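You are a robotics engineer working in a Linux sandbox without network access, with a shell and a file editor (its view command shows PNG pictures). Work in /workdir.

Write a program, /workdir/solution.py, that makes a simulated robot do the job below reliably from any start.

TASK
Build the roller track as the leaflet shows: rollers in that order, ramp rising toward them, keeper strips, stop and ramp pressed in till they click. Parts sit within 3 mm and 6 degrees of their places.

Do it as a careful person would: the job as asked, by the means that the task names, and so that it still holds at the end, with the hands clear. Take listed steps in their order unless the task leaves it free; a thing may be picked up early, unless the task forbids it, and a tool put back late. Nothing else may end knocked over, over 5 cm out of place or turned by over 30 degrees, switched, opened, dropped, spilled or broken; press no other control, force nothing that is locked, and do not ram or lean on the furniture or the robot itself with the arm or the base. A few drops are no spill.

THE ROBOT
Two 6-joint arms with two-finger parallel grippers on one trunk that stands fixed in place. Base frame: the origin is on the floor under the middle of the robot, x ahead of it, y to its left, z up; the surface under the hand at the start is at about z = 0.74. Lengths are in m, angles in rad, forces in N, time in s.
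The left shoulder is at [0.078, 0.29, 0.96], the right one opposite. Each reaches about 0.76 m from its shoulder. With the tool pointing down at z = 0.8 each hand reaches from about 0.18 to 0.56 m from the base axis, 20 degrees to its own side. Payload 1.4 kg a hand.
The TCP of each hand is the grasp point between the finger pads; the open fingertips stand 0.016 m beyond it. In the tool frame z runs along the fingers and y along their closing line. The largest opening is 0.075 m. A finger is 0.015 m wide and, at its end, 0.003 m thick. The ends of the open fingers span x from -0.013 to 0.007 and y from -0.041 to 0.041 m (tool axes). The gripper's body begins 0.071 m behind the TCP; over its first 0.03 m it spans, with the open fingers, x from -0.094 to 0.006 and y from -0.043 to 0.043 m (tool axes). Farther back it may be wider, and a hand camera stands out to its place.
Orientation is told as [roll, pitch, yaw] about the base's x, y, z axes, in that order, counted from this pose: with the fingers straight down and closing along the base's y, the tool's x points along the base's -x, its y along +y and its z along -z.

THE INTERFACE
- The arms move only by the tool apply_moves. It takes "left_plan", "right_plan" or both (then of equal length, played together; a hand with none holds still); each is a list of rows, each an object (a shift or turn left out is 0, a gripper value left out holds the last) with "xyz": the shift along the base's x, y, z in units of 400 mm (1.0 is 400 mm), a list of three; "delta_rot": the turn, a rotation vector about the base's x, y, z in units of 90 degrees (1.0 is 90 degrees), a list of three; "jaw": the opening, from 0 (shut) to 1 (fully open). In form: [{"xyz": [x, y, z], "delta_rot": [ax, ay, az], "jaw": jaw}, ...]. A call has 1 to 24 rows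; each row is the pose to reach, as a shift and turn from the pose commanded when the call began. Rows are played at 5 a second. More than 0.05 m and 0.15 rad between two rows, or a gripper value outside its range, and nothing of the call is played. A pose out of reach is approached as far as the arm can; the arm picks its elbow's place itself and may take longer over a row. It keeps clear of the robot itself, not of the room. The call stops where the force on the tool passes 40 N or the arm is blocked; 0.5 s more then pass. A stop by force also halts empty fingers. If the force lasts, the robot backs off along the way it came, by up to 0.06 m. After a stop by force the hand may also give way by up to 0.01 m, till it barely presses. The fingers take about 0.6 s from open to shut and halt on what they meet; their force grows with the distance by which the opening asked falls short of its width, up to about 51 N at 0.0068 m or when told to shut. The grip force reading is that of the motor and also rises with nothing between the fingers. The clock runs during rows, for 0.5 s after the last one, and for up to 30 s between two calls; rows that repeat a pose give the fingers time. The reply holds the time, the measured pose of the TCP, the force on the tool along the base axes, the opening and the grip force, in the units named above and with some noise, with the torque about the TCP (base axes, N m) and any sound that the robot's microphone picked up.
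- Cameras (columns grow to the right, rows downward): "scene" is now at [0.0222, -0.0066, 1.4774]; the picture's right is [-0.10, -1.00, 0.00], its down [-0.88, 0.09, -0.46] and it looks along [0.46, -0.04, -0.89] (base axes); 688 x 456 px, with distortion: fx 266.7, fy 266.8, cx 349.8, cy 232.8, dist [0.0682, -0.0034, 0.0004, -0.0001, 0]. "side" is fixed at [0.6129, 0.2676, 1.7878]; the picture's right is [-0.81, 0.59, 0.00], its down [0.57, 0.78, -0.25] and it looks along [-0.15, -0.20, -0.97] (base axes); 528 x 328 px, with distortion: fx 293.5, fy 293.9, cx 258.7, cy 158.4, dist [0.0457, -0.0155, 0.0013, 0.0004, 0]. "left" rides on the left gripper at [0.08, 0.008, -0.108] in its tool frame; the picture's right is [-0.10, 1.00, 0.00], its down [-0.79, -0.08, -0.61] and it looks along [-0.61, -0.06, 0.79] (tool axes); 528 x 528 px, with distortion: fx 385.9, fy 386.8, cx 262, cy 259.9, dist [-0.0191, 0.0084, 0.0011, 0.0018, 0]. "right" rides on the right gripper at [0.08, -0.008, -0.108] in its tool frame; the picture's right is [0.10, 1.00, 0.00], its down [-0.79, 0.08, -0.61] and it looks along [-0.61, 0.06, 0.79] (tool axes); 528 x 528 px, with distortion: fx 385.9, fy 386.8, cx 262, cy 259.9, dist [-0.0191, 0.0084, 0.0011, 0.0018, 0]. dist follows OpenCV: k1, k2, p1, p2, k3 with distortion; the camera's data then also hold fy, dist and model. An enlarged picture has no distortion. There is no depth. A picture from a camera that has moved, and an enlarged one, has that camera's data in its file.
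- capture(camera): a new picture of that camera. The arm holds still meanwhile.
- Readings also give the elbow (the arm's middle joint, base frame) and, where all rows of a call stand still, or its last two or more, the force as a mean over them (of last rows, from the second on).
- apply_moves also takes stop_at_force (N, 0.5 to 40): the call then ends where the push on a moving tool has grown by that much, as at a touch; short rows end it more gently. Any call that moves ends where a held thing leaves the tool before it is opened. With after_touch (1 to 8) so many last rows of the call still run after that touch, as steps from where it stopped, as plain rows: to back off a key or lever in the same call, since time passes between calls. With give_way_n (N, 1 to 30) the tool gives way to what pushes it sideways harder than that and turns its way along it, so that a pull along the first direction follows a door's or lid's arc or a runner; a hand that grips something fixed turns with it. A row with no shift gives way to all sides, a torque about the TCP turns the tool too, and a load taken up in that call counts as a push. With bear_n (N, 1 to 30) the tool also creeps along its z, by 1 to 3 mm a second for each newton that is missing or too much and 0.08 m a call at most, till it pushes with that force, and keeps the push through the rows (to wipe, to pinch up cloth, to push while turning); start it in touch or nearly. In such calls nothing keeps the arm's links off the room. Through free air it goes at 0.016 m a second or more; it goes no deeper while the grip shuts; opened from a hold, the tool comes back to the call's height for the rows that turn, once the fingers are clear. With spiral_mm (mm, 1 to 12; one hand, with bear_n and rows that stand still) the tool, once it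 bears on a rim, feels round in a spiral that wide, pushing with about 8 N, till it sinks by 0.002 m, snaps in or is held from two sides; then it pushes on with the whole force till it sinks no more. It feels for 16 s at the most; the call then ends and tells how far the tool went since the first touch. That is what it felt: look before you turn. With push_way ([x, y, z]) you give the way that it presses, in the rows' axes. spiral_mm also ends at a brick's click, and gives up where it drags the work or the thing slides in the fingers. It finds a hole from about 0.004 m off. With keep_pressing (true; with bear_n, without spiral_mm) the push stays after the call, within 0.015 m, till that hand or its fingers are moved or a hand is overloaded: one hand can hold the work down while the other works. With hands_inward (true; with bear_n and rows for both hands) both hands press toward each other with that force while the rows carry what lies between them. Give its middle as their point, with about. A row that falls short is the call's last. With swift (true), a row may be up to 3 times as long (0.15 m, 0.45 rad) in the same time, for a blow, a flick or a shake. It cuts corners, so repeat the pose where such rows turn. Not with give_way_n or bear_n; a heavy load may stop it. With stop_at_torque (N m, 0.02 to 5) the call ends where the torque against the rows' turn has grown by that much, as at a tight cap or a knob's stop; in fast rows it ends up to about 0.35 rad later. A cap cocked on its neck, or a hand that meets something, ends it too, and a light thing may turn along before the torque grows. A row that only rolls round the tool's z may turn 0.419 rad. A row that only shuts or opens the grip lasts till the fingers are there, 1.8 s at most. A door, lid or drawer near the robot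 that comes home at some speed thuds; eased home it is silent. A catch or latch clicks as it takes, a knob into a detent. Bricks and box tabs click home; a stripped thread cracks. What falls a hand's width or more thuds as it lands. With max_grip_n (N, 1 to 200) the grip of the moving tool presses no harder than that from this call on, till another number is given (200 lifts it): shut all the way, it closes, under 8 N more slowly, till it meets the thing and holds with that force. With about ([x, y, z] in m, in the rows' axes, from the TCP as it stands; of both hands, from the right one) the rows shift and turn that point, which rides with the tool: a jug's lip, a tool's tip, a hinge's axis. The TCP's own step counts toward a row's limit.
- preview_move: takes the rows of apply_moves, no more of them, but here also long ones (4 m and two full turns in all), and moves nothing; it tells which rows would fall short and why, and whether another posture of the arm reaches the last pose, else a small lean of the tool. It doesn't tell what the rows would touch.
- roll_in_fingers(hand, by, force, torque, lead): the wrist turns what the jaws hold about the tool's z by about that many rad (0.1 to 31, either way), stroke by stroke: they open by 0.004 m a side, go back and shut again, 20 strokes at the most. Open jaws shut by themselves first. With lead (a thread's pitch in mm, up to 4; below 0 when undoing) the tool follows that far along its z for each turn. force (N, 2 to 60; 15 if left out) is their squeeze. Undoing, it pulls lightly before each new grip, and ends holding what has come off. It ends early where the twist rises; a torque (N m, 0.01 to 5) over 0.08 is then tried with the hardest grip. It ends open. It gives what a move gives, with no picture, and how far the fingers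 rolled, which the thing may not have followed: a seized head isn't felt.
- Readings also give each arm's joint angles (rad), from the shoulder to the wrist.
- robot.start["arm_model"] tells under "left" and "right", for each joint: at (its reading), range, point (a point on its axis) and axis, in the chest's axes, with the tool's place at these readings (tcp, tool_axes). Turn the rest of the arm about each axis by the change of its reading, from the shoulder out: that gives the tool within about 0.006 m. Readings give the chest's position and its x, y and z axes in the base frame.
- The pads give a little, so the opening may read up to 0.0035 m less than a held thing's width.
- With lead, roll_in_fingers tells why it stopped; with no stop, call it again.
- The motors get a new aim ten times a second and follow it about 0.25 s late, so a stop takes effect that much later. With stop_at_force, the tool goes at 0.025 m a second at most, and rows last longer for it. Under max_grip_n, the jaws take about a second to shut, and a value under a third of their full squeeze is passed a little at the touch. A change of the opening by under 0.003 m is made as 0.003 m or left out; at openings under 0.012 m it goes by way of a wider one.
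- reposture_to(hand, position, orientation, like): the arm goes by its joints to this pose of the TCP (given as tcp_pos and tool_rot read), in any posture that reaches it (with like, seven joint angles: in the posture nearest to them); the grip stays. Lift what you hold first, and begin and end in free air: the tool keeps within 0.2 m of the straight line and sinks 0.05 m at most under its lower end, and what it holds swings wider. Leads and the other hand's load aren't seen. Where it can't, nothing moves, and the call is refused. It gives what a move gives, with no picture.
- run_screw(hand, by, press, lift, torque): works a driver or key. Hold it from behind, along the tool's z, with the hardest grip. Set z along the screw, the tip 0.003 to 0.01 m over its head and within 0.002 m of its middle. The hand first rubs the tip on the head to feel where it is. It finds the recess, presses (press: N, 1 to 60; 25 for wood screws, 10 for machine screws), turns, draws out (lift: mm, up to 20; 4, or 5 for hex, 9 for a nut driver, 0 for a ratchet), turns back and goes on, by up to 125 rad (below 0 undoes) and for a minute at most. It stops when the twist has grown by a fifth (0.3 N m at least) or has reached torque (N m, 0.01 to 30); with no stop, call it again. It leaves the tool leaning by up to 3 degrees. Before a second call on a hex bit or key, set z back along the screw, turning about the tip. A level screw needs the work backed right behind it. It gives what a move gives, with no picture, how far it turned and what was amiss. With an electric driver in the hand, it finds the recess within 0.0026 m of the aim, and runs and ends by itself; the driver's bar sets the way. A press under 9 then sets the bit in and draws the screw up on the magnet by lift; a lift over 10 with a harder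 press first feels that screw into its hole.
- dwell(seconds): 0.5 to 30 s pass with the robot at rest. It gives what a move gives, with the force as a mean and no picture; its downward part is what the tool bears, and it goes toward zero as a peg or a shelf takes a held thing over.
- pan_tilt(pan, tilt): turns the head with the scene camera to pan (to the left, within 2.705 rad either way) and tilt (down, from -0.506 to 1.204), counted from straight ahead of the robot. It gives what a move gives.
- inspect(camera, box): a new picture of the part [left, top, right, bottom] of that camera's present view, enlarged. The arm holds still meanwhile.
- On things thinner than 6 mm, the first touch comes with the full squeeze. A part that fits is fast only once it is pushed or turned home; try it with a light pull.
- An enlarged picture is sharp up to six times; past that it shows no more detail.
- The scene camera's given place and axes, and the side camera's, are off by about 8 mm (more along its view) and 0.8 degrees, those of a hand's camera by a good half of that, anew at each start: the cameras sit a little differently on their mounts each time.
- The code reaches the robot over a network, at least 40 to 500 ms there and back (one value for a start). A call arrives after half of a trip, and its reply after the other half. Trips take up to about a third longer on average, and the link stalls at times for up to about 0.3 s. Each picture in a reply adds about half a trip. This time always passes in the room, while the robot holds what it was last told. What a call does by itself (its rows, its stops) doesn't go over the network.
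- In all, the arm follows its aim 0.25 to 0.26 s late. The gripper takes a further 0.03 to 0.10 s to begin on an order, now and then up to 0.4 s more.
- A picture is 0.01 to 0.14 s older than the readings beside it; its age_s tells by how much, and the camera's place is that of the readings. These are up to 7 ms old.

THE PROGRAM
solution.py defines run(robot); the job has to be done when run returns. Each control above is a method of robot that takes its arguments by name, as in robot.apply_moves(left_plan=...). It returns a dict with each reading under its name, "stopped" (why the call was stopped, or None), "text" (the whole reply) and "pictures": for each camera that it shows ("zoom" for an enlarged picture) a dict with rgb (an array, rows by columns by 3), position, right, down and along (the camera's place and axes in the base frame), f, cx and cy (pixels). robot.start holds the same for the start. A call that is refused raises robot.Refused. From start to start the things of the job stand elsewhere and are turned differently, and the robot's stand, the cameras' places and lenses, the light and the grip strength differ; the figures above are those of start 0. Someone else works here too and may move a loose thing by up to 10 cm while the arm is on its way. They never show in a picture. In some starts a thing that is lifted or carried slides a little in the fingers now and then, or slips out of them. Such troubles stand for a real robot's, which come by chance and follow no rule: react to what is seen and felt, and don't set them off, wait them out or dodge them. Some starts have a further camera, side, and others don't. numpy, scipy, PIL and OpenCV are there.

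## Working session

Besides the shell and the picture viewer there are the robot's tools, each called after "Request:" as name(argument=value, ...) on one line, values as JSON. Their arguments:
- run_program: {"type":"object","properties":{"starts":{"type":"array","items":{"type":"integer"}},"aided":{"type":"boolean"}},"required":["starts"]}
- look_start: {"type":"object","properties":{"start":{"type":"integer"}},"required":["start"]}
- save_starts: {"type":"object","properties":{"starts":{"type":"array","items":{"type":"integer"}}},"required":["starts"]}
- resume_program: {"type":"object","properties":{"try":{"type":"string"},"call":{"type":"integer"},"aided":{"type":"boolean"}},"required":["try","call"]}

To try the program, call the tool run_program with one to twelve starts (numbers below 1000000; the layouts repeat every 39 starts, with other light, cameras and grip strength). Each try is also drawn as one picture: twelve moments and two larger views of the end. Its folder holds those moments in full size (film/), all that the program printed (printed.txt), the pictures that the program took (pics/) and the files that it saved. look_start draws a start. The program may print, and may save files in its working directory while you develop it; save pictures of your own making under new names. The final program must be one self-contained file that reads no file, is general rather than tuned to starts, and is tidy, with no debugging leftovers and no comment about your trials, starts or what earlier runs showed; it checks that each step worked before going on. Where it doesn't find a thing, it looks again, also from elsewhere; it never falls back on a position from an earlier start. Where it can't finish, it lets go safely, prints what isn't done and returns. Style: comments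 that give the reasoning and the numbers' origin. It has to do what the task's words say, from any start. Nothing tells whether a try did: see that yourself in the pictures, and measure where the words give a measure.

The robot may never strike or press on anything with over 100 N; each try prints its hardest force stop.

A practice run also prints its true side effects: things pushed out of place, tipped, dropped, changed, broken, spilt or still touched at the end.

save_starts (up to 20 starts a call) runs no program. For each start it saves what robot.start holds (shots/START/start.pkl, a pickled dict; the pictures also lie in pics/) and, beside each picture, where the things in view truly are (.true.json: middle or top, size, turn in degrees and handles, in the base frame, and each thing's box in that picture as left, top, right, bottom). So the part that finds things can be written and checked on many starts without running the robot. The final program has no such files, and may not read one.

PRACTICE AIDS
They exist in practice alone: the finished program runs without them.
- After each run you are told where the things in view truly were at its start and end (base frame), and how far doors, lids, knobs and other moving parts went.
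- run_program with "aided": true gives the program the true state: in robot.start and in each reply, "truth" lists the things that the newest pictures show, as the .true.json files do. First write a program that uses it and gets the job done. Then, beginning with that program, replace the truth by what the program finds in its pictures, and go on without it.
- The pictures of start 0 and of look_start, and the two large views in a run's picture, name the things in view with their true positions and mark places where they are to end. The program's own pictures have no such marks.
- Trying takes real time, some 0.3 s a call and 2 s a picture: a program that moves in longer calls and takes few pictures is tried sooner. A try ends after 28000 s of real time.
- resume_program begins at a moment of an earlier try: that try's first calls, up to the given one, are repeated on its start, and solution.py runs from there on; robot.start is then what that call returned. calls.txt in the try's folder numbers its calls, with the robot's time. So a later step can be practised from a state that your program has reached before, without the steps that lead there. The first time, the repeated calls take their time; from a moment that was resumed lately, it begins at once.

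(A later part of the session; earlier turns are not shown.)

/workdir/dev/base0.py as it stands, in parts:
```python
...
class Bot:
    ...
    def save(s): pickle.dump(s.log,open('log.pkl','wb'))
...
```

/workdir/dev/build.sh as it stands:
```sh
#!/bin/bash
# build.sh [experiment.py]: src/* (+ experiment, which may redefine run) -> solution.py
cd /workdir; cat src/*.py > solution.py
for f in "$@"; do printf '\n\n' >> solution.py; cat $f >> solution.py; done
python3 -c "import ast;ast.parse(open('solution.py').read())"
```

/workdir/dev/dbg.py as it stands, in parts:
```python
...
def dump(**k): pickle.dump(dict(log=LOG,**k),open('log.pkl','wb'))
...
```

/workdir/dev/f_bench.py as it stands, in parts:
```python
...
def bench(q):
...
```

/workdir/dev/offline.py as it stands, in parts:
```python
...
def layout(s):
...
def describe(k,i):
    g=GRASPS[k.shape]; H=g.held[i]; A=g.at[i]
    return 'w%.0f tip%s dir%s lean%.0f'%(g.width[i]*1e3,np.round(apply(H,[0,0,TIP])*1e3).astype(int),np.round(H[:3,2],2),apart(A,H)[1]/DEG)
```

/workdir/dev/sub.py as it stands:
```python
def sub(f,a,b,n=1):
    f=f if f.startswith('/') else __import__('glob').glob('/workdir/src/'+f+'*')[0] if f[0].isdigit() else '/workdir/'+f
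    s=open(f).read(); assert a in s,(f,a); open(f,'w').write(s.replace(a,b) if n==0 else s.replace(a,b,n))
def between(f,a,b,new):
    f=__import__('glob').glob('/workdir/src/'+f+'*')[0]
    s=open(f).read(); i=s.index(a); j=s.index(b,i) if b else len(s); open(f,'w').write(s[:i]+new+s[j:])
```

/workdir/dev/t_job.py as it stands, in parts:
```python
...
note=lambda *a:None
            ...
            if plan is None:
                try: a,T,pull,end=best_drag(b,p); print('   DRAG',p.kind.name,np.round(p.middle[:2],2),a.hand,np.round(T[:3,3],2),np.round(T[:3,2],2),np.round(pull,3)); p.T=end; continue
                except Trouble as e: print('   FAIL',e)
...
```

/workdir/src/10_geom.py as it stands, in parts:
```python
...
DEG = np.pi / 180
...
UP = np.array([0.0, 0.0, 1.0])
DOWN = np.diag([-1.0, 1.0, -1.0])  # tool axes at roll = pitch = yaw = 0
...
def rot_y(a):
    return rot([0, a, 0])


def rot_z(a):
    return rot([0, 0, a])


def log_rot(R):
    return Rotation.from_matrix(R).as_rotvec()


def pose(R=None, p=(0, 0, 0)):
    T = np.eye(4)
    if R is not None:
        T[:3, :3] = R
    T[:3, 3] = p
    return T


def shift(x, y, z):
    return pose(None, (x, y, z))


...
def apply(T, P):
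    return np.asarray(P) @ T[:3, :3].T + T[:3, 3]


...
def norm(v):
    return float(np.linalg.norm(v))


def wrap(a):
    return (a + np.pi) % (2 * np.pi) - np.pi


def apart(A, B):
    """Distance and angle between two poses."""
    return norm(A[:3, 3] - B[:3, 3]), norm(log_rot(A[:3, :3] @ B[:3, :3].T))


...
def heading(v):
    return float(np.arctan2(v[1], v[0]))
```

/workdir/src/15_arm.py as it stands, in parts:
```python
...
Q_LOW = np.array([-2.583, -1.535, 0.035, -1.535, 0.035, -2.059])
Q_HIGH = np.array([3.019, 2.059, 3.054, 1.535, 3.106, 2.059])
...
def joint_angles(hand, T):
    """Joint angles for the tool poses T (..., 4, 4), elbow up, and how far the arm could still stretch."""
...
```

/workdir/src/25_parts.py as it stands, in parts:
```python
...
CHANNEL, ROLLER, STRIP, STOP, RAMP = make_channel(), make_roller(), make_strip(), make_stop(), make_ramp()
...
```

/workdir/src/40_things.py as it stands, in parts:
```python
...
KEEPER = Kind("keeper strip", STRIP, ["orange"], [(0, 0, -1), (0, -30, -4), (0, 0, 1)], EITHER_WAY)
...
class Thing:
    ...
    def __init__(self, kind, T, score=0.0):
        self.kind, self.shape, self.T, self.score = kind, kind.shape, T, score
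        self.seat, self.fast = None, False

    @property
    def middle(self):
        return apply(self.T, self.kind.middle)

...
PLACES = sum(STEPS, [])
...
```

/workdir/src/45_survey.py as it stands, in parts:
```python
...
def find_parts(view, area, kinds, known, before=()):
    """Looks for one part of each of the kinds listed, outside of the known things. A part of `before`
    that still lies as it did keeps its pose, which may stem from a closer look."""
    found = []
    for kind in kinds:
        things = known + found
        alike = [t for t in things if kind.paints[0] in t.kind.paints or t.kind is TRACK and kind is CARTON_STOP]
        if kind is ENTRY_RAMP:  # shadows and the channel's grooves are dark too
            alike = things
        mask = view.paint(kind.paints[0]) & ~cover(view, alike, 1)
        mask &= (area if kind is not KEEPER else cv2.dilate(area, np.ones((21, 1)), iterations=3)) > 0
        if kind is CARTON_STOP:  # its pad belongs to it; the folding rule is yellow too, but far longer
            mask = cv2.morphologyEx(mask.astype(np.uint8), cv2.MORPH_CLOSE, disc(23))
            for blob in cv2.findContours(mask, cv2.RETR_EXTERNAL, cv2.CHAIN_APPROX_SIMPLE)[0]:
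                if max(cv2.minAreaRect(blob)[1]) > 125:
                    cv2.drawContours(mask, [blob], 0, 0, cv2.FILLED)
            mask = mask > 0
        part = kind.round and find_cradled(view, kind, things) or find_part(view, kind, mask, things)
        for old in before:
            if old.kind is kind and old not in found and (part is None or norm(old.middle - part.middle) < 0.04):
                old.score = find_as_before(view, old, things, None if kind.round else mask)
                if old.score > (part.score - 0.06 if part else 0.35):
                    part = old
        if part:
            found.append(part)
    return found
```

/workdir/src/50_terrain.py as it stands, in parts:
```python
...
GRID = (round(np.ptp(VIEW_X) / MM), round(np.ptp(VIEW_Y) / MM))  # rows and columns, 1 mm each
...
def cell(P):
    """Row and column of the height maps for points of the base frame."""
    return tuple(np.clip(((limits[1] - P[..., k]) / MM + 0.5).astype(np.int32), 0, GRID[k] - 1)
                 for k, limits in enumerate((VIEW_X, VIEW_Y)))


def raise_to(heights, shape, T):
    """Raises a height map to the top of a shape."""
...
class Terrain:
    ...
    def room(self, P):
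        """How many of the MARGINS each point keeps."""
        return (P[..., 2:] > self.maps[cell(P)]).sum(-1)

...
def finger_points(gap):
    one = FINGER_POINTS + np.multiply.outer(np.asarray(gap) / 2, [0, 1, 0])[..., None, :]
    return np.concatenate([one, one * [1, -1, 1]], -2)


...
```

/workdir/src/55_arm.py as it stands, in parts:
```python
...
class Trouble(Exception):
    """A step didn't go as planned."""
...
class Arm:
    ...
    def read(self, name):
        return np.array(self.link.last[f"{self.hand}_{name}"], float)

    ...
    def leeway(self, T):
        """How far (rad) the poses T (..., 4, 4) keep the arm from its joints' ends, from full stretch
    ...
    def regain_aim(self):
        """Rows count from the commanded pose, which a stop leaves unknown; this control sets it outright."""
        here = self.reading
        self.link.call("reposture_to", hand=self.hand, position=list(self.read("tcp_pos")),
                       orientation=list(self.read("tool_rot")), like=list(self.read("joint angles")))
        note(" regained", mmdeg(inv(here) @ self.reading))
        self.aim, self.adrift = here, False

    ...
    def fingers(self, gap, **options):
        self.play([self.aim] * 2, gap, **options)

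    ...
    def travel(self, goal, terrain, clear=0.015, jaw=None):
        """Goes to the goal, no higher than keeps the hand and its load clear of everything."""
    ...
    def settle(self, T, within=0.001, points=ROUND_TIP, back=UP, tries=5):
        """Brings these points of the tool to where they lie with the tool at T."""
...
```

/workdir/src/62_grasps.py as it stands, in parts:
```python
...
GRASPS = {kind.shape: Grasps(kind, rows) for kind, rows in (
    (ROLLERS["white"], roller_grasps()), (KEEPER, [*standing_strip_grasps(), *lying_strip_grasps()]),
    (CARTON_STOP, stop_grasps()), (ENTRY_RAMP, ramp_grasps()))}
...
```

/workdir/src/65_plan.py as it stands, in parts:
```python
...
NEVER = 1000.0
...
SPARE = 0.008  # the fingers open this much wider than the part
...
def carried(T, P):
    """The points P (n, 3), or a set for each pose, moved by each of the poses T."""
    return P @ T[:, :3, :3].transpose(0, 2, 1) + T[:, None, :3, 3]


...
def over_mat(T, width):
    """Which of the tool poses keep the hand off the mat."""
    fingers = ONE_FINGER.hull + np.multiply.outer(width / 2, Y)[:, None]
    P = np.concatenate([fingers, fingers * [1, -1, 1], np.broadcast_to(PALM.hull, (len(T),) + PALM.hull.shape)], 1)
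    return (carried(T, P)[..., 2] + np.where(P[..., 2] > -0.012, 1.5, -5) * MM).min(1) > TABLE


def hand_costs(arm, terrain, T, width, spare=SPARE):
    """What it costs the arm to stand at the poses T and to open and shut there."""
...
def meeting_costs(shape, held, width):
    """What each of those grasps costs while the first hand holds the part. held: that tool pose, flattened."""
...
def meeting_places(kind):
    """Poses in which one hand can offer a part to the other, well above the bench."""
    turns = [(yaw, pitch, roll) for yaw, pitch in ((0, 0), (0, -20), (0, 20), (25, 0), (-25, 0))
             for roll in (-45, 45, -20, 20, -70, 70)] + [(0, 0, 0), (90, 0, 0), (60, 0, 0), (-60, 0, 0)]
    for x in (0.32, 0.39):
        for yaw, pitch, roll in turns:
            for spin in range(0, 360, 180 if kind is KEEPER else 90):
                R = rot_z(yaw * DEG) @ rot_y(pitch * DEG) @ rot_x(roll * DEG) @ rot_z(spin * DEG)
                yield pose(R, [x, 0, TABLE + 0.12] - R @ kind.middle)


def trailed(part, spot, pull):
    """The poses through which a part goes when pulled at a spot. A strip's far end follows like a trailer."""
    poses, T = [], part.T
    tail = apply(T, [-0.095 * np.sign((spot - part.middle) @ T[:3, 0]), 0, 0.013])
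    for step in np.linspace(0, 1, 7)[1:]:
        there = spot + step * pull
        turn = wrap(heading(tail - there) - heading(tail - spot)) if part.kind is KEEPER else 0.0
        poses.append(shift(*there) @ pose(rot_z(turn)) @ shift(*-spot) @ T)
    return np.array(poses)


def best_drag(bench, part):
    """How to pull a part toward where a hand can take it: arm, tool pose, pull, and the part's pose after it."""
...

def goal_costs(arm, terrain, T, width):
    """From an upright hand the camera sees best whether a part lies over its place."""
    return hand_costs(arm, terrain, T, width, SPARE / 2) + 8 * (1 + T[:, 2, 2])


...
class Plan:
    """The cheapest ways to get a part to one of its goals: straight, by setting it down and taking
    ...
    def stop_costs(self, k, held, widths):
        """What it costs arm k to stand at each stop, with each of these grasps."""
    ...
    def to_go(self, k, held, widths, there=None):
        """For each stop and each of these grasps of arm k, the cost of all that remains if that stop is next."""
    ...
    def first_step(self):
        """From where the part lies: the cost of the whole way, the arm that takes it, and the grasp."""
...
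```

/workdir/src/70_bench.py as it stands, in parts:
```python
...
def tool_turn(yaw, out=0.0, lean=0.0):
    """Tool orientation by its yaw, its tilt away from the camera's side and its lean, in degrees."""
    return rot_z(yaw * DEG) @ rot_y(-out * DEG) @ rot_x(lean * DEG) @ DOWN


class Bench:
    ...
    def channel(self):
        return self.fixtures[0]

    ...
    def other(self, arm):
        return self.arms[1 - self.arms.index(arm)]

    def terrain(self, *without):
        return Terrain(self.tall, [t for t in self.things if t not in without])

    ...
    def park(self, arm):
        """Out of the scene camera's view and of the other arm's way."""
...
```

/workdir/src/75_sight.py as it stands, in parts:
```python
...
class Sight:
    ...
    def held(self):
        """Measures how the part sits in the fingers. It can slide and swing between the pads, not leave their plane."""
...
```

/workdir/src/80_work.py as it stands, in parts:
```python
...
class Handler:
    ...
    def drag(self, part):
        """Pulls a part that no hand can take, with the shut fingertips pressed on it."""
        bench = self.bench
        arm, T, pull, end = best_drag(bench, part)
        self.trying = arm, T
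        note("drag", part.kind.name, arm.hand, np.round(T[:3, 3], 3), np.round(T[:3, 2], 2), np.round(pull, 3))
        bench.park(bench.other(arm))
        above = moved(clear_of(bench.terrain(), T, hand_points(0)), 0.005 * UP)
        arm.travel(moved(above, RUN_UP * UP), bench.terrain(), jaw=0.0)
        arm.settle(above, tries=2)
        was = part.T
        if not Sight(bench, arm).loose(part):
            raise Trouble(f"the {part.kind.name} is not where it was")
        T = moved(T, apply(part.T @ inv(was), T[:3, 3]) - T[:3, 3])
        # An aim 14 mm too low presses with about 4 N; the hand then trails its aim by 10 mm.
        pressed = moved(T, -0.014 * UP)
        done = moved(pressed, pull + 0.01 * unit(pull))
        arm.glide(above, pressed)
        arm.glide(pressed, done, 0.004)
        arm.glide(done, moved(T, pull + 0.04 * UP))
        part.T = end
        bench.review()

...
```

View /tmp/m.png

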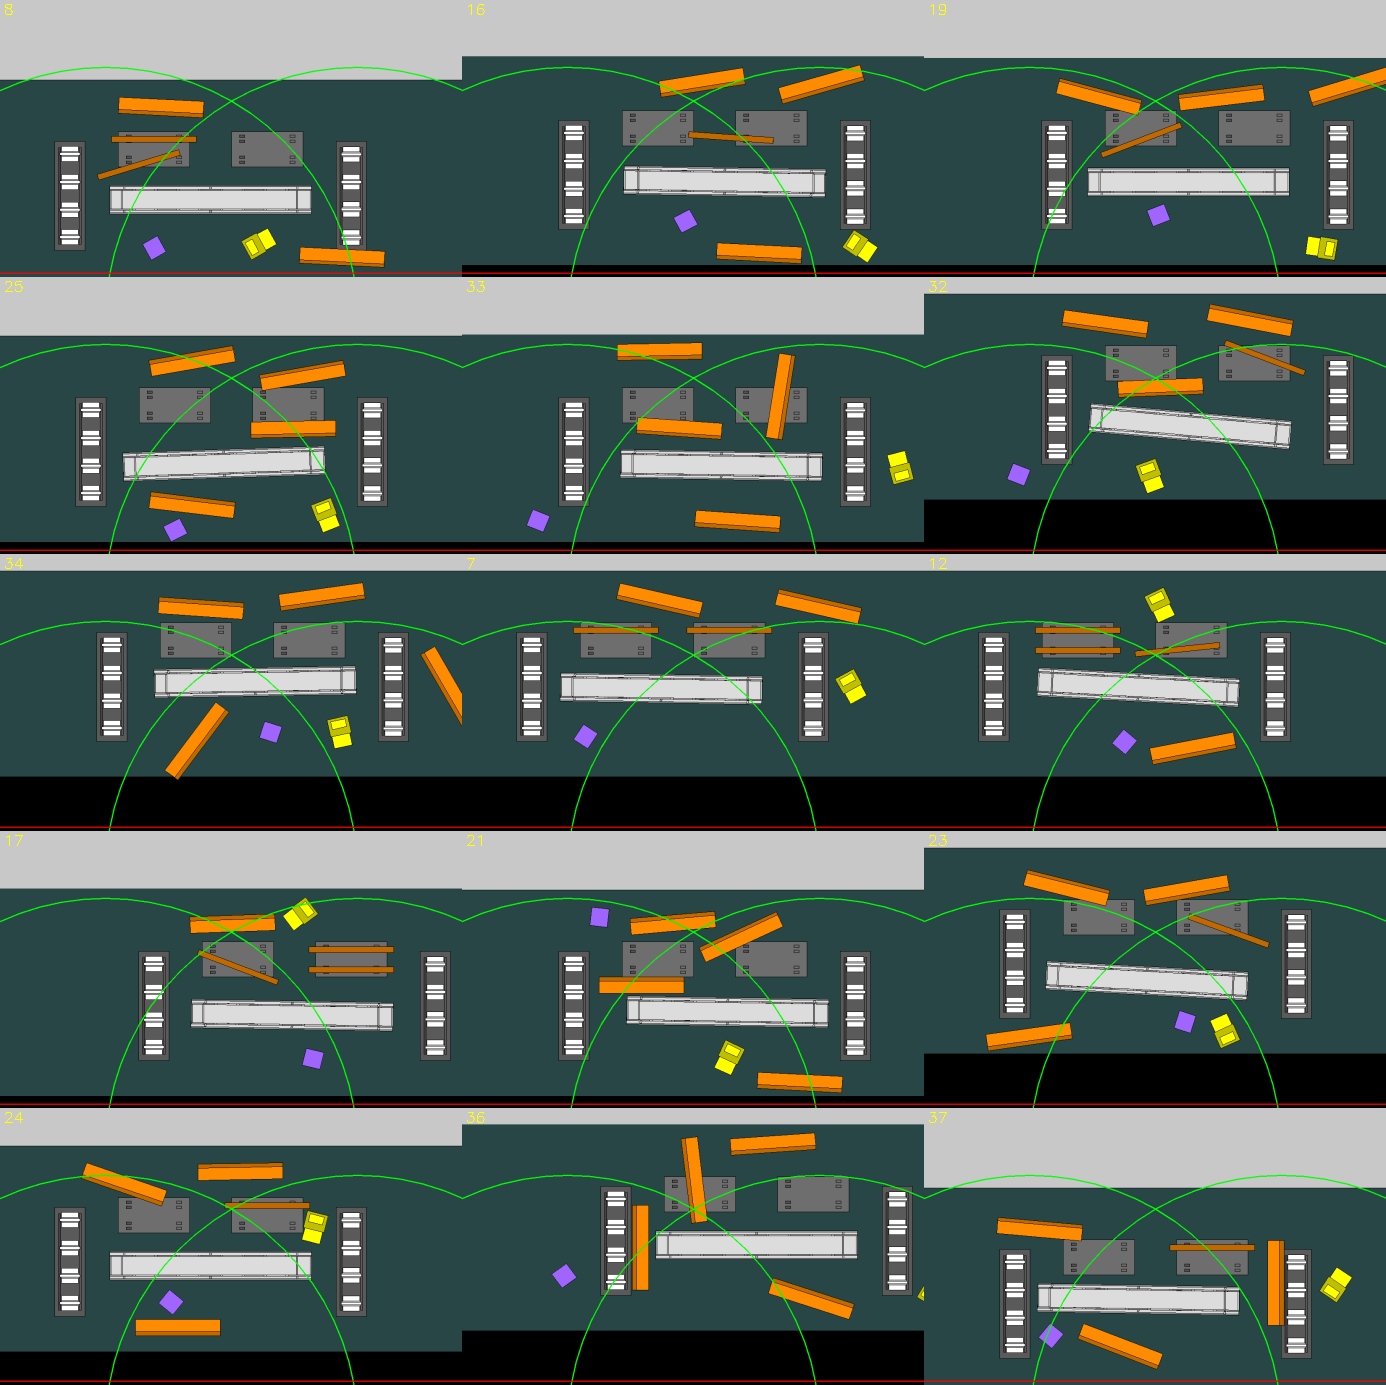

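```bash
cd /workdir && cat > /tmp/e2.py <<'E'
exec(open('/workdir/dev/sub.py').read())
between('65','def trailed(','def goal_costs','''def trailed(kind, T, spot, pull):
    """The poses through which a part at T goes when pulled at a spot. A strip's far end follows like a trailer."""
    poses = []
    tail = apply(T, [-0.095 * np.sign((spot - T[:3, 3]) @ T[:3, 0]), 0, 0.013])
    for step in np.linspace(0, 1, 7)[1:]:
        there = spot + step * pull
        turn = wrap(heading(tail - there) - heading(tail - spot)) if kind is KEEPER else 0.0
        poses.append(shift(*there) @ pose(rot_z(turn)) @ shift(*-spot) @ T)
    return np.array(poses)


class Dragging:
    """Plans how to pull a part, with the shut fingertips pressed on it, to where a hand can take it."""

    PULLS = [length * rot_z(a)[0] for length in (0.025, 0.045, 0.07, 0.1) for a in np.arange(16) * np.pi / 8]

    def __init__(self, bench, part):
        self.bench, self.part, self.grasps = bench, part, GRASPS[part.shape]
        self.full, self.rest = bench.terrain(), bench.terrain(part)
        g = self.grasps
        # The grasps that keep clear of the mat do so wherever the part is pulled.
        usable = np.flatnonzero(over_mat(part.T @ g.at, g.span + SPARE))
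        self.usable = usable[np.argsort(g.cost[usable])][::1 + len(usable) // 400]
        self.good = self.usable[g.cost[self.usable] < g.cost[self.usable].min() + 4]

    def spots(self, T):
        kind = self.part.kind
        return [apply(T, [x, 0, 0.013]) for x in (-0.085, 0.085)] if kind is KEEPER else [apply(T, kind.middle)]

    def pulls(self, T, spot):
        """The pulls that run into nothing, each with the pose after it. The part may come off what it lies on."""
        skin = self.part.kind.skin[::4]
        rubbing, on_mat = (self.rest.room(apply(T, skin)) < 3).sum(), self.bench.mat[cell(apply(T, skin))].mean()
        for pull in self.PULLS:
            poses = trailed(self.part.kind, T, spot, pull)
            P = carried(poses, skin)
            if (self.rest.room(P) < 3).sum(1).max() <= rubbing and self.bench.mat[cell(P[-1])].mean() >= min(on_mat, 0.9):
                yield pull, poses[-1]

    def lack(self, T):
        """How far the good grasps are from being within reach; it shows the way when one pull isn't enough."""
        return min(np.maximum(0.25 - arm.leeway(T @ self.grasps.at[self.good]), 0).min() for arm in self.bench.arms)

    def taking_cost(self, T):
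        g, i = self.grasps, self.usable
        return min((g.cost[i] + hand_costs(arm, self.rest, T @ g.at[i], g.span[i])).min() for arm in self.bench.arms)

    def hands(self, spot):
        """For each arm the best tool poses with the fingertips on the spot, and their costs."""
        spot, tips = np.r_[spot[:2], self.full.maps[cell(spot) + (0,)]], finger_points(0.0)
        for arm in self.bench.arms:
            away = heading(spot - arm.shoulder[:3, 3])
            turns = [rot_z(away + side * DEG) @ rot_y(-lean * DEG) @ rot_z(spin * DEG) @ DOWN
                     for lean in (0, 20, 30, 40, 48, -20, -35) for side in (0, 25, -25, 60, -60) for spin in range(0, 360, 30)]
            tools = np.array([pose(R, spot - R @ tips[(tips @ R[2]).argmin()]) for R in turns])
            costs = hand_costs(arm, self.full, shift(0, 0, 0.004) @ tools, np.zeros(len(tools)), 0)
            best = np.argsort(costs)[:20]
            yield arm, tools[best], costs[best]

    def first_pulls(self):
        """All that a hand can do now: cost, the part's pose after it, and arm, tool pose and pull."""
        for spot in self.spots(self.part.T):
            hands = list(self.hands(spot))
            for pull, end in self.pulls(self.part.T, spot):
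                ways = []
                for arm, tools, costs in hands:
                    on_way = np.concatenate([shift(*(pull * t + 0.003 * UP)) @ tools for t in (0.5, 1)])
                    costs = costs + hand_costs(arm, self.rest, on_way, np.zeros(len(on_way)), 0).reshape(2, -1).max(0)
                    ways.append((0.4 * costs.min() + 15 * norm(pull), end, (arm, tools[costs.argmin()], pull, end)))
                yield min(ways, key=lambda way: way[0])

    def best(self):
        """The first of the pulls, three at most, that end with the part easiest to take."""
        ways, best = [way for way in self.first_pulls() if way[0] < NEVER / 4], (NEVER, None)
        for depth in range(3):
            ways = sorted(ways, key=lambda way: way[0] + 30 * self.lack(way[1]))
            for cost, T, first in ways[:25] + ways[25::1 + len(ways) // 25]:
                best = min(best, (cost + self.taking_cost(T), first), key=lambda b: b[0])
            note(" drag depth", depth, len(ways), "%.1f" % best[0])
            if best[0] < 12 + 6 * depth:
                break
            ways = [(cost + 4 + 15 * norm(pull), end, first) for cost, T, first in ways[:12:3] + ways[12::1 + len(ways) // 4]
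                    for spot in self.spots(T) for pull, end in self.pulls(T, spot)] if depth < 2 else []
        if best[1] is None:
            raise Trouble(f"no hand reaches the {self.part.kind.name}")
        return best[1]


''')
sub('80','best_drag(bench, part)','Dragging(bench, part).best()')
E
python3 /tmp/e2.py; sed -i 's/best_drag(b,p)/Dragging(b,p).best()/' dev/t_job.py; (python3 dev/t_job.py 100 8 16 19 25 33 32 > /tmp/o1.txt 2>&1 & python3 dev/t_job.py 100 34 7 12 17 21 23 > /tmp/o2.txt 2>&1; wait); cat /tmp/o1.txt /tmp/o2.txt | sed -e 's/  */ /g'
```

```text
== start 8
 DRAG keeper strip [ 0.21 -0.26] right [ 0.22 -0.18 0.77] [-0.33 -0.07 -0.94] [-0.01 -0.023 0. ]
 DRAG keeper strip [ 0.2 -0.29] right [ 0.21 -0.37 0.77] [-0.57 0.01 -0.82] [ 0.01 -0.023 0. ]
 DRAG keeper strip [ 0.21 -0.31] right [ 0.22 -0.39 0.77] [-0.57 0.06 -0.82] [ 0. -0.025 0. ]
 DRAG keeper strip [ 0.21 -0.33] right [ 0.22 -0.42 0.77] [-0.56 0.12 -0.82] [-0. 0.025 0. ]
 DRAG keeper strip [ 0.21 -0.31] right [ 0.22 -0.39 0.77] [-0.57 0.06 -0.82] [ 0. -0.025 0. ]
 DRAG keeper strip [ 0.21 -0.33] right [ 0.22 -0.42 0.77] [-0.56 0.12 -0.82] [-0. 0.025 0. ]
 DRAG keeper strip [ 0.21 -0.31] right [ 0.22 -0.39 0.77] [-0.57 0.06 -0.82] [ 0. -0.025 0. ]
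 DRAG keeper strip [ 0.21 -0.33] right [ 0.22 -0.42 0.77] [-0.56 0.12 -0.82] [-0. 0.025 0. ]
 DRAG keeper strip [ 0.21 -0.31] right [ 0.22 -0.39 0.77] [-0.57 0.06 -0.82] [ 0. -0.025 0. ]
 DRAG ramp [0.23 0.18] left [0.23 0.18 0.79] [-0.34 0.06 -0.94] [ 0.032 -0.032 0. ]
 53 s UNDONE
== start 16
 DRAG keeper strip [ 0.22 -0.16] left [ 0.23 -0.07 0.76] [-0.29 -0.41 -0.87] [0.07 0. 0. ]
 DRAG stop [ 0.23 -0.4 ] right [ 0.23 -0.4 0.78] [-0.34 0.03 -0.94] [-0.01 0.023 0. ]
 28 s 
== start 19
 DRAG stop [ 0.23 -0.4 ] right [ 0.23 -0.39 0.78] [-0.3 0.17 -0.94] [0.038 0.092 0. ]
 24 s 
== start 25
 DRAG stop [ 0.25 -0.22] right [ 0.25 -0.22 0.78] [-0.34 0.02 -0.94] [ 0.032 -0.032 0. ]
 DRAG ramp [0.22 0.13] left [0.22 0.13 0.79] [-0.32 0.12 -0.94] [ 0.071 -0.071 0. ]
 29 s 
== start 33
 DRAG ramp [0.24 0.37] left [0.24 0.37 0.79] [-0.34 0.02 -0.94] [0.045 0. 0. ]
 28 s 
== start 32
 DRAG keeper strip [ 0.72 -0.22] right [ 0.69 -0.3 0.76] [ 0.5 -0.01 -0.87] [-0.018 -0.018 0. ]
 DRAG keeper strip [ 0.7 -0.24] right [ 0.71 -0.16 0.76] [ 0.73 0.15 -0.67] [ 0.027 -0.065 0. ]
 30 s 
== start 34
 DRAG keeper strip [0.69 0.07] left [0.68 0.15 0.76] [ 0.73 -0.16 -0.67] [ 0.027 -0.065 0. ]
 DRAG keeper strip [0.7 0.01] right [ 0.66 -0.07 0.76] [ 0.45 0.46 -0.77] [-0. 0.025 0. ]
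 DRAG keeper strip [0.7 0.03] right [ 0.65 -0.04 0.76] [ 0.59 0.25 -0.77] [-0.01 -0.023 0. ]
 DRAG keeper strip [0.69 0.01] left [0.71 0.1 0.76] [ 0.71 -0.22 -0.67] [0.018 0.018 0. ]
 DRAG keeper strip [0.7 0.03] right [ 0.66 -0.05 0.76] [ 0.64 -0.02 -0.77] [-0.01 -0.023 0. ]
 DRAG keeper strip [0.69 0.01] right [ 0.65 -0.07 0.76] [ 0.44 0.47 -0.77] [0.01 0.023 0. ]
 DRAG keeper strip [0.7 0.03] right [ 0.66 -0.05 0.76] [ 0.64 -0.02 -0.77] [-0.01 -0.023 0. ]
 DRAG keeper strip [0.69 0.01] right [ 0.65 -0.07 0.76] [ 0.44 0.47 -0.77] [0.01 0.023 0. ]
 DRAG keeper strip [0.7 0.03] right [ 0.66 -0.05 0.76] [ 0.64 -0.02 -0.77] [-0.01 -0.023 0. ]
 65 s UNDONE
== start 7
 DRAG keeper strip [0.71 0.08] left [0.72 0.16 0.76] [ 0.73 -0.15 -0.67] [-0.038 0.092 0. ]
 DRAG keeper strip [ 0.7 -0.3] right [ 0.66 -0.38 0.76] [ 0.5 -0.06 -0.87] [-0.045 -0. 0. ]
 34 s 
== start 12
 DRAG stop [ 0.7 -0.01] right [ 0.69 -0.01 0.77] [ 0.68 0.31 -0.67] [ 0. -0.1 0. ]
 DRAG stop [ 0.7 -0.11] right [ 0.69 -0.12 0.77] [ 0.62 0.18 -0.77] [ 0.01 -0.023 0. ]
 26 s 
== start 17
 DRAG stop [ 0.62 -0.16] right [ 0.62 -0.17 0.78] [ 0.33 0.08 -0.94] [-0.023 -0.01 0. ]
 21 s 
== start 21
 DRAG ramp [0.62 0.22] left [0.61 0.23 0.79] [ 0.34 -0.05 -0.94] [-0.07 -0. 0. ]
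 25 s 
== start 23
 DRAG keeper strip [0.68 0.21] left [0.69 0.3 0.76] [ 0.74 -0. -0.67] [0.038 0.092 0. ]
 DRAG keeper strip [0.72 0.31] left [0.68 0.23 0.76] [ 0.5 -0.06 -0.87] [-0.049 0.049 0. ]
 32 s 
```

```bash
cd /workdir && cat > /tmp/t3.py <<'E'
exec(open('/workdir/dev/offline.py').read())
note=lambda *a:print(*a)
s=int(sys.argv[1]); xy=eval(sys.argv[2]); b=layout(s); p=min(b.parts,key=lambda p:norm(p.middle[:2]-xy))
seats=[S for k,S in PLACES if k is p.kind]
for q in list(b.parts):
    if q is not p and (q.kind.round or q.kind is p.kind): b.parts.remove(q)
for n in range(4):
    t0=time.time(); D=Dragging(b,p); print('take now %.1f lack %.2f'%(D.taking_cost(p.T),D.lack(p.T)),'plan',Plan(b,p,seats[0]).first_step()[0],'head dir',p.T[:3,2].round(2),p.middle.round(3))
    a,T,pull,end=D.best(); print(a.hand,T[:3,3].round(3),pull.round(3),'%.1f s'%(time.time()-t0)); p.T=end
E
python3 /tmp/t3.py 34 .69,.07 & python3 /tmp/t3.py 8 .21,-.26 > /tmp/o1.txt; wait; cat /tmp/o1.txt
```

```text
take now 1000.0 lack 0.47 plan 1000.0 head dir [ 0.99 -0.07  0.14] [0.691 0.073 0.745]
 drag depth 0 57 7.9
left [0.68  0.154 0.76 ] [ 0.027 -0.065  0.   ] 12.6 s
take now 6.2 lack 0.28 plan 1000.0 head dir [ 0.94 -0.32  0.14] [0.696 0.011 0.745]
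 drag depth 0 36 7.3
right [ 0.656 -0.069  0.762] [-0.     0.025  0.   ] 2.5 s
take now 6.5 lack 0.29 plan 1000.0 head dir [ 0.92 -0.37  0.14] [0.7   0.034 0.745]
 drag depth 0 35 6.1
left [0.715 0.111 0.76 ] [ 0.    -0.025  0.   ] 2.3 s
take now 5.1 lack 0.09 plan 1000.0 head dir [ 0.9  -0.42  0.14] [0.695 0.011 0.745]
 drag depth 0 26 6.3
right [ 0.647 -0.065  0.762] [-0.     0.025  0.   ] 2.1 s
take now 1000.0 lack 0.46 plan 1000.0 head dir [-1.    0.05  0.  ] [ 0.208 -0.263  0.747]
 drag depth 0 11 1000.0
 drag depth 1 185 12.0
right [ 0.217 -0.179  0.766] [-0.01  -0.023  0.   ] 12.3 s
take now 1000.0 lack 0.55 plan 1000.0 head dir [-1. -0.  0.] [ 0.203 -0.287  0.747]
 drag depth 0 16 1000.0
 drag depth 1 247 10.5
right [ 0.212 -0.372  0.766] [ 0.01  -0.023  0.   ] 2.4 s
take now 1000.0 lack 0.47 plan 1000.0 head dir [-1.   -0.05  0.  ] [ 0.209 -0.31   0.747]
 drag depth 0 14 1000.0
 drag depth 1 230 10.5
right [ 0.222 -0.395  0.766] [ 0.    -0.025  0.   ] 2.4 s
take now 1000.0 lack 0.47 plan 1000.0 head dir [-1.   -0.04  0.  ] [ 0.209 -0.335  0.747]
 drag depth 0 10 1000.0
 drag depth 1 193 10.5
right [ 0.222 -0.42   0.766] [-0.     0.025  0.   ] 2.3 s
```

```bash
cd /workdir && cat > /tmp/t4.py <<'E'
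exec(open('/workdir/dev/offline.py').read())
note=lambda *a:None
b=layout(34); p=min(b.parts,key=lambda p:norm(p.middle[:2]-(.69,.07)))
for q in list(b.parts):
    if q is not p and (q.kind.round or q.kind is p.kind): b.parts.remove(q)
p.T=Dragging(b,p).best()[3]
for k,S in PLACES:
    if k is KEEPER:
        P=Plan(b,p,S); c=P.first_step(); g=P.grasps; print((b.channel.T@S)[:3,3],c[0],P.onward.min((1,2)))
for k,a in enumerate(b.arms):
    c=hand_costs(a,P.terrain,p.T@g.at,g.span)+g.cost
    for i in np.argsort(c)[:4]:
        if c[i]<NEVER:
            sc=P.stop_costs(k,g.held[i:i+1],g.width[i:i+1])[:,0]; m=meeting_costs(STRIP,tuple(g.held[i].ravel()),g.width[i])
            print(a.hand,describe(KEEPER,i),c[i],(sc<NEVER).sum(),(m<NEVER).sum(),P.to_go(k,g.held[i:i+1],g.width[i:i+1]).min())
E
python3 /tmp/t4.py
```

```text
[0.4862 0.0465 0.743 ] 1000.0 [0.52   2.3731]
[0.5422 0.0475 0.743 ] 1000.0 [1.6653 4.8325]
[ 0.4898 -0.1595  0.743 ] 1000.0 [10.9805  0.    ]
[ 0.5458 -0.1585  0.743 ] 1000.0 [10.9805  0.    ]
right w38 tip[-80   6  19] dir[ 0.71 -0.7   0.09] lean0 6.208717686688798 0 678 1013.9155535888824
right w38 tip[-80   4  19] dir[ 0.71 -0.71  0.05] lean0 7.044939430084782 0 656 1013.9155535888824
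right w38 tip[-80   5  19] dir[ 0.71 -0.71  0.  ] lean15 14.736857313101968 0 644 1013.9155535888824
right w38 tip[-60   5  19] dir[ 0.71 -0.71  0.  ] lean15 15.164228084828544 0 556 1013.9155535888824
```

```bash
cd /workdir && cat > /tmp/e2.py <<'E'
exec(open('/workdir/dev/sub.py').read())
between('65','    def hands(self, spot)','def goal_costs','''    def hands(self, spot):
        """For each arm that can put its fingertips on the spot: its best tool poses, and their costs."""
        tips = finger_points(0.0)
        for arm in self.bench.arms:
            away = heading(spot - arm.shoulder[:3, 3])
            turns = [rot_z(away + side * DEG) @ rot_y(-lean * DEG) @ rot_z(spin * DEG) @ DOWN
                     for lean in (0, 20, 30, 40, 48, -20, -35, -48) for side in (0, 25, -25, 60, -60) for spin in range(0, 360, 30)]
            tools = np.array([pose(R, spot - R @ tips[(tips @ R[2]).argmin()]) for R in turns])
            costs = self.hand_costs(arm, tools)
            best = np.argsort(costs)[:min(24, (costs < NEVER).sum())]
            if len(best):
                yield arm, tools[best], costs[best]

    def hand_costs(self, arm, tools):
        return hand_costs(arm, self.rest, shift(0, 0, 0.004) @ tools, np.zeros(len(tools)), 0)

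    def ways(self, T):
        """All that a hand can do with the part at T: its cost, and arm, tool pose, pull and the part's pose after it."""
        for spot in self.spots(T):
            hands = list(self.hands(spot))
            for pull, end in self.pulls(T, spot) if hands else ():
                costs = [(own + self.hand_costs(arm, shift(*pull) @ tools), arm, tools) for arm, tools, own in hands]
                cost, arm, tools = min(costs, key=lambda c: c[0].min())
                # Going back to where it has lain before leads nowhere.
                again = any(far < 0.015 and turn < 5 * DEG for far, turn in (apart(end, was) for was in self.part.trail))
                if cost.min() < NEVER:
                    yield 2 + 0.4 * cost.min() + 10 * norm(pull) + 20 * again, (arm, tools[cost.argmin()], pull, end)

    def best(self):
        """The first of the pulls, four at most, that end with the part easiest to take."""
        starts, best = [(0.0, self.part.T, None)], (NEVER, None)
        for depth in range(4):
            ends = [(spent + cost, way[3], first or way) for spent, T, first in starts for cost, way in self.ways(T)]
            ends.sort(key=lambda end: end[0] + 30 * self.lack(end[1]))
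            for spent, T, first in ends[:20] + ends[20::1 + len(ends) // 25]:
                best = min(best, (spent + self.taking_cost(T), first), key=lambda b: b[0])
            note(" drag depth", depth, len(ends), "%.1f" % best[0])
            if best[0] < 14 + 8 * depth:
                break
            starts = []
            for end in ends:
                if len(starts) < 5 and all(norm(end[1] - other[1]) > 0.05 + 0.3 * apart(end[1], other[1])[1] for other in starts):
                    starts.append(end)
        if best[1] is None:
            raise Trouble(f"no hand reaches the {self.part.kind.name}")
        return best[1]


''')
sub('65','''if len(starts) < 5 and all(norm(end[1] - other[1]) > 0.05 + 0.3 * apart(end[1], other[1])[1] for other in starts):''',
'''if len(starts) < 5 and all(np.dot(apart(end[1], other[1]), (1, 0.1)) > 0.04 + 0.02 * depth for other in starts):''')
sub('65','''        self.full, self.rest = bench.terrain(), bench.terrain(part)
        g = self.grasps
''','''        self.rest, g = bench.terrain(part), self.grasps
''')
sub('65','''        kind = self.part.kind
        return [apply(T, [x, 0, 0.013]) for x in (-0.085, 0.085)] if kind is KEEPER else [apply(T, kind.middle)]
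''','''        """Where the part can be pressed on: a strip near its ends, the others in the middle."""
        kind, top = self.part.kind, raise_to(np.zeros(GRID, np.float32), self.part.shape, T)
        spots = apply(T, [(-0.085, 0, 0.013), (0.085, 0, 0.013)] if kind is KEEPER else [kind.middle])
        return np.c_[spots[:, :2], top[cell(spots)]]
''')
sub('65','''    turns = [(yaw, pitch, roll) for yaw, pitch in ((0, 0), (0, -20), (0, 20), (25, 0), (-25, 0))''','''    turns = [(yaw, pitch, roll) for yaw, pitch in ((0, 0), (0, -20), (0, 20), (25, 0), (-25, 0), (0, -40), (0, 40))''')
sub('65','''    for x in (0.32, 0.39):''','''    for x in (0.32, 0.39, 0.46)[:3 if kind is KEEPER else 2]:''')
sub('40','''        self.seat, self.fast = None, False
''','''        self.seat, self.fast = None, False
        self.trail = []  # the poses that it was dragged from
''')
sub('80','''        part.T = end
''','''        part.T, part.trail = end, part.trail + [was]
''')
sub('45','''        if part:
            found.append(part)''','''            if old.kind is kind and part and norm(old.middle - part.middle) < 0.1:
                part.trail = old.trail or part.trail
        if part:
            found.append(part)''')
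E
python3 /tmp/e2.py; sed -i 's/p.T=end; continue/p.trail=p.trail+[p.T]; p.T=end; continue/' dev/t_job.py; sed -i 's/; p.T=end$/; p.trail=p.trail+[p.T]; p.T=end/' /tmp/t3.py;  python3 /tmp/t3.py 34 .69,.07 & python3 /tmp/t3.py 8 .21,-.26 > /tmp/o1.txt; wait; cat /tmp/o1.txt
```

```text
take now 1000.0 lack 0.47 plan 1000.0 head dir [ 0.99 -0.07  0.14] [0.691 0.073 0.745]
 drag depth 0 57 9.5
left [0.68  0.154 0.76 ] [ 0.027 -0.065  0.   ] 12.5 s
take now 6.2 lack 0.28 plan 1000.0 head dir [ 0.94 -0.32  0.14] [0.696 0.011 0.745]
 drag depth 0 36 9.1
right [ 0.656 -0.069  0.762] [-0.     0.025  0.   ] 2.9 s
take now 6.5 lack 0.29 plan 1000.0 head dir [ 0.92 -0.37  0.14] [0.7   0.034 0.745]
 drag depth 0 35 7.9
left [0.715 0.111 0.76 ] [ 0.    -0.025  0.   ] 2.9 s
take now 5.1 lack 0.09 plan 1000.0 head dir [ 0.9  -0.42  0.14] [0.695 0.011 0.745]
 drag depth 0 26 8.1
right [ 0.647 -0.065  0.762] [-0.     0.025  0.   ] 2.9 s
take now 1000.0 lack 0.46 plan 1000.0 head dir [-1.    0.05  0.  ] [ 0.208 -0.263  0.747]
 drag depth 0 11 1000.0
 drag depth 1 31 1000.0
 drag depth 2 20 1000.0
 drag depth 3 34 21.1
right [ 0.208 -0.348  0.766] [-0.     0.045  0.   ] 13.4 s
take now 1000.0 lack 0.43 plan 1000.0 head dir [-1.    0.07  0.  ] [ 0.209 -0.218  0.747]
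 drag depth 0 9 1000.0
 drag depth 1 30 1000.0
 drag depth 2 25 1000.0
 drag depth 3 23 1000.0Traceback (most recent call last):
  File "/tmp/t3.py", line 9, in <module>
    a,T,pull,end=D.best(); print(a.hand,T[:3,3].round(3),pull.round(3),'%.1f s'%(time.time()-t0)); p.trail=p.trail+[p.T]; p.T=end
                 ~~~~~~^^
  File "/workdir/src/65_plan.py", line 180, in best
    raise Trouble(f"no hand reaches the {self.part.kind.name}")
Trouble: no hand reaches the keeper strip
```

```bash
cd /workdir && cat dev/x_8.py; cat runs/027_start0/notes.txt | cut -c1-200 | head -40; python3 -c "
from PIL import Image
a=Image.open('shots/8/pics/000_side.png').resize((1056,656),Image.LANCZOS);a.save('/tmp/m.png')"
```

```text
def run(robot):
    b=Bench(robot); rng=np.random.default_rng(1); out=[]
    b.park(b.arms[1]); a=b.arms[0]
    for home in (pose(tool_turn(0),[.32,.2,.95]),pose(tool_turn(60),[.25,.5,.95]),pose(tool_turn(-90),[.3,.05,.9])):
        a.travel(home,b.terrain()); n=0
        while n<130:
            G=pose(tool_turn(rng.uniform(-180,180),rng.uniform(-50,50),rng.uniform(-50,50)),[rng.uniform(.1,.36),rng.uniform(-.2,.6),rng.uniform(.76,1.05)])
            if a.leeway(G)<.05: continue
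            way=a.way_to(G)
            if a.leeway(np.array(way)).min()<.03: continue
            way=[way[i] for i in np.unique(np.linspace(1,len(way)-1,24).round().astype(int))]
            aims=[a.aim_for(T) for T in way]
            plan=[{"xyz":list((T-a.aim)[:3,3]/.4),"delta_rot":list(log_rot(T[:3,:3]@a.aim[:3,:3].T)/(np.pi/2))} for T in aims]
            try: r=robot.preview_move(left_plan=plan)['text']
            except robot.Refused as e: r='REF '+str(e)
            out.append((aims,r)); n+=1
    pickle.dump(out,open('prev.pkl','wb'))cat: runs/027_start0/notes.txt: No such file or directory
```

View /tmp/m.png

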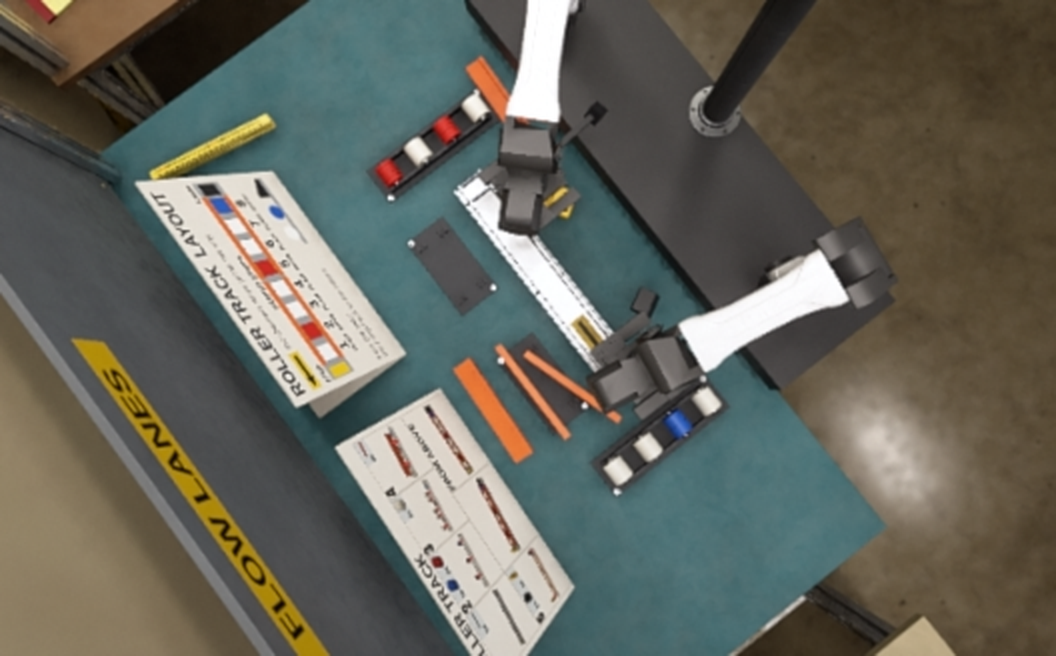

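```bash
cd /workdir && cat > dev/x_9.py <<'E'
def run(robot):
    b=Bench(robot); out=[]
    b.park(b.arms[1]); a=b.arms[0]; b.tall[:]=0
    for gap in (.075,.045,0.):
      rng=np.random.default_rng(1)
      for yaw0,y in ((-90,.02),(-30,.12),(75,.2)):
        a.travel(pose(tool_turn(yaw0),[.32,y,.86]),b.terrain(),jaw=gap); n=0
        for _ in range(3000):
            if n>=30: break
            R=tool_turn(yaw0+rng.uniform(-45,45),rng.uniform(-30,30),rng.uniform(-30,30)); z=rng.uniform(.755,.8); yy=y+rng.uniform(-.08,.08)
            way=[pose(R,[x,yy,z]) for x in np.r_[.33,np.arange(.29,.15,-.006)[:23]]]
            q,sl=joint_angles('left',np.array(way))
            if np.minimum(q-Q_LOW,Q_HIGH-q).min()<.05: continue
            plan=[{"xyz":list((T-a.aim)[:3,3]/.4),"delta_rot":list(log_rot(T[:3,:3]@a.aim[:3,:3].T)/(np.pi/2))} for T in way]
            try: r=robot.preview_move(left_plan=plan)['text']
            except robot.Refused as e: r='REF '+str(e)
            out.append((gap,way,r)); n+=1
    pickle.dump(out,open('prev.pkl','wb')); print(len(out),out[0][2][:500])
    a.fingers(.075); a.adrift=True; a.regain_aim(); print(NOTES[-1]); a.settle(pose(tool_turn(60),[.32,.2,.88])); print(NOTES[-1],a.lag)
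E
dev/build.sh dev/dbg.py dev/x_9.py
```

```text
(no output)
```

Request:
run_program(starts=[0], aided=true)

```text
start 0: the program ran to its end; ended at 192 s after 300 calls; force stops 0; side effects: none; picture: runs/029_start0/film.png
truly, at the start (base frame, m): track channel middle [0.367, 0.03, 0.756], turned -92.0 degrees; plain roller middle [0.306, 0.335, 0.763], turned 0.0 degrees; brake roller middle [0.372, -0.335, 0.763], turned 0.0 degrees; plain roller middle [0.437, 0.335, 0.763], turned 0.0 degrees; plain roller middle [0.504, 0.335, 0.763], turned 0.0 degrees; brake roller middle [0.503, -0.335, 0.763], turned 0.0 degrees; plain roller middle [0.437, -0.335, 0.763], turned 0.0 degrees; plain roller middle [0.305, -0.335, 0.763], turned 0.0 degrees; entry roller middle [0.371, 0.335, 0.763], turned 0.0 degrees; keeper strip middle [0.635, 0.174, 0.745], turned 91.0 degrees; keeper strip middle [0.486, 0.136, 0.763], turned 73.0 degrees; keeper strip middle [0.49, -0.135, 0.763], turned -90.0 degrees; keeper strip middle [0.603, -0.068, 0.745], turned 101.0 degrees; carton stop middle [0.251, -0.124, 0.751], turned -154.0 degrees; entry ramp middle [0.257, 0.185, 0.755], turned -75.0 degrees
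truly, at the end (base frame, m): track channel middle [0.367, 0.03, 0.756], turned -92.0 degrees; plain roller middle [0.306, 0.335, 0.763], turned 0.0 degrees; brake roller middle [0.372, -0.335, 0.763], turned 0.0 degrees; plain roller middle [0.437, 0.335, 0.763], turned 0.0 degrees; plain roller middle [0.504, 0.335, 0.763], turned 0.0 degrees; brake roller middle [0.503, -0.335, 0.763], turned 0.0 degrees; plain roller middle [0.437, -0.335, 0.763], turned 0.0 degrees; plain roller middle [0.305, -0.335, 0.763], turned 0.0 degrees; entry roller middle [0.371, 0.335, 0.763], turned 0.0 degrees; keeper strip middle [0.635, 0.174, 0.745], turned 91.0 degrees; keeper strip middle [0.486, 0.136, 0.763], turned 73.0 degrees; keeper strip middle [0.49, -0.135, 0.763], turned -90.0 degrees; keeper strip middle [0.603, -0.068, 0.745], turned 101.0 degrees; carton stop middle [0.251, -0.124, 0.751], turned -154.0 degrees; entry ramp middle [0.257, 0.185, 0.755], turned -75.0 degrees
270 left hand would fall short: row 17, 18, 19, 20, 21, 22, 23, 24 (row 17: the arm would meet the robot's body; short by 0.008 m and 0.0 rad; no clear posture reaches the last pose from here)
 regained [ 0.4  0.5  0.4 -0.1  0.   0.1]
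  settle left 1 [ 0.8 -0.1  0.5] 0.15 [0.0029 0.01   0.0069 0.0079 0.0063 0.0031]
```

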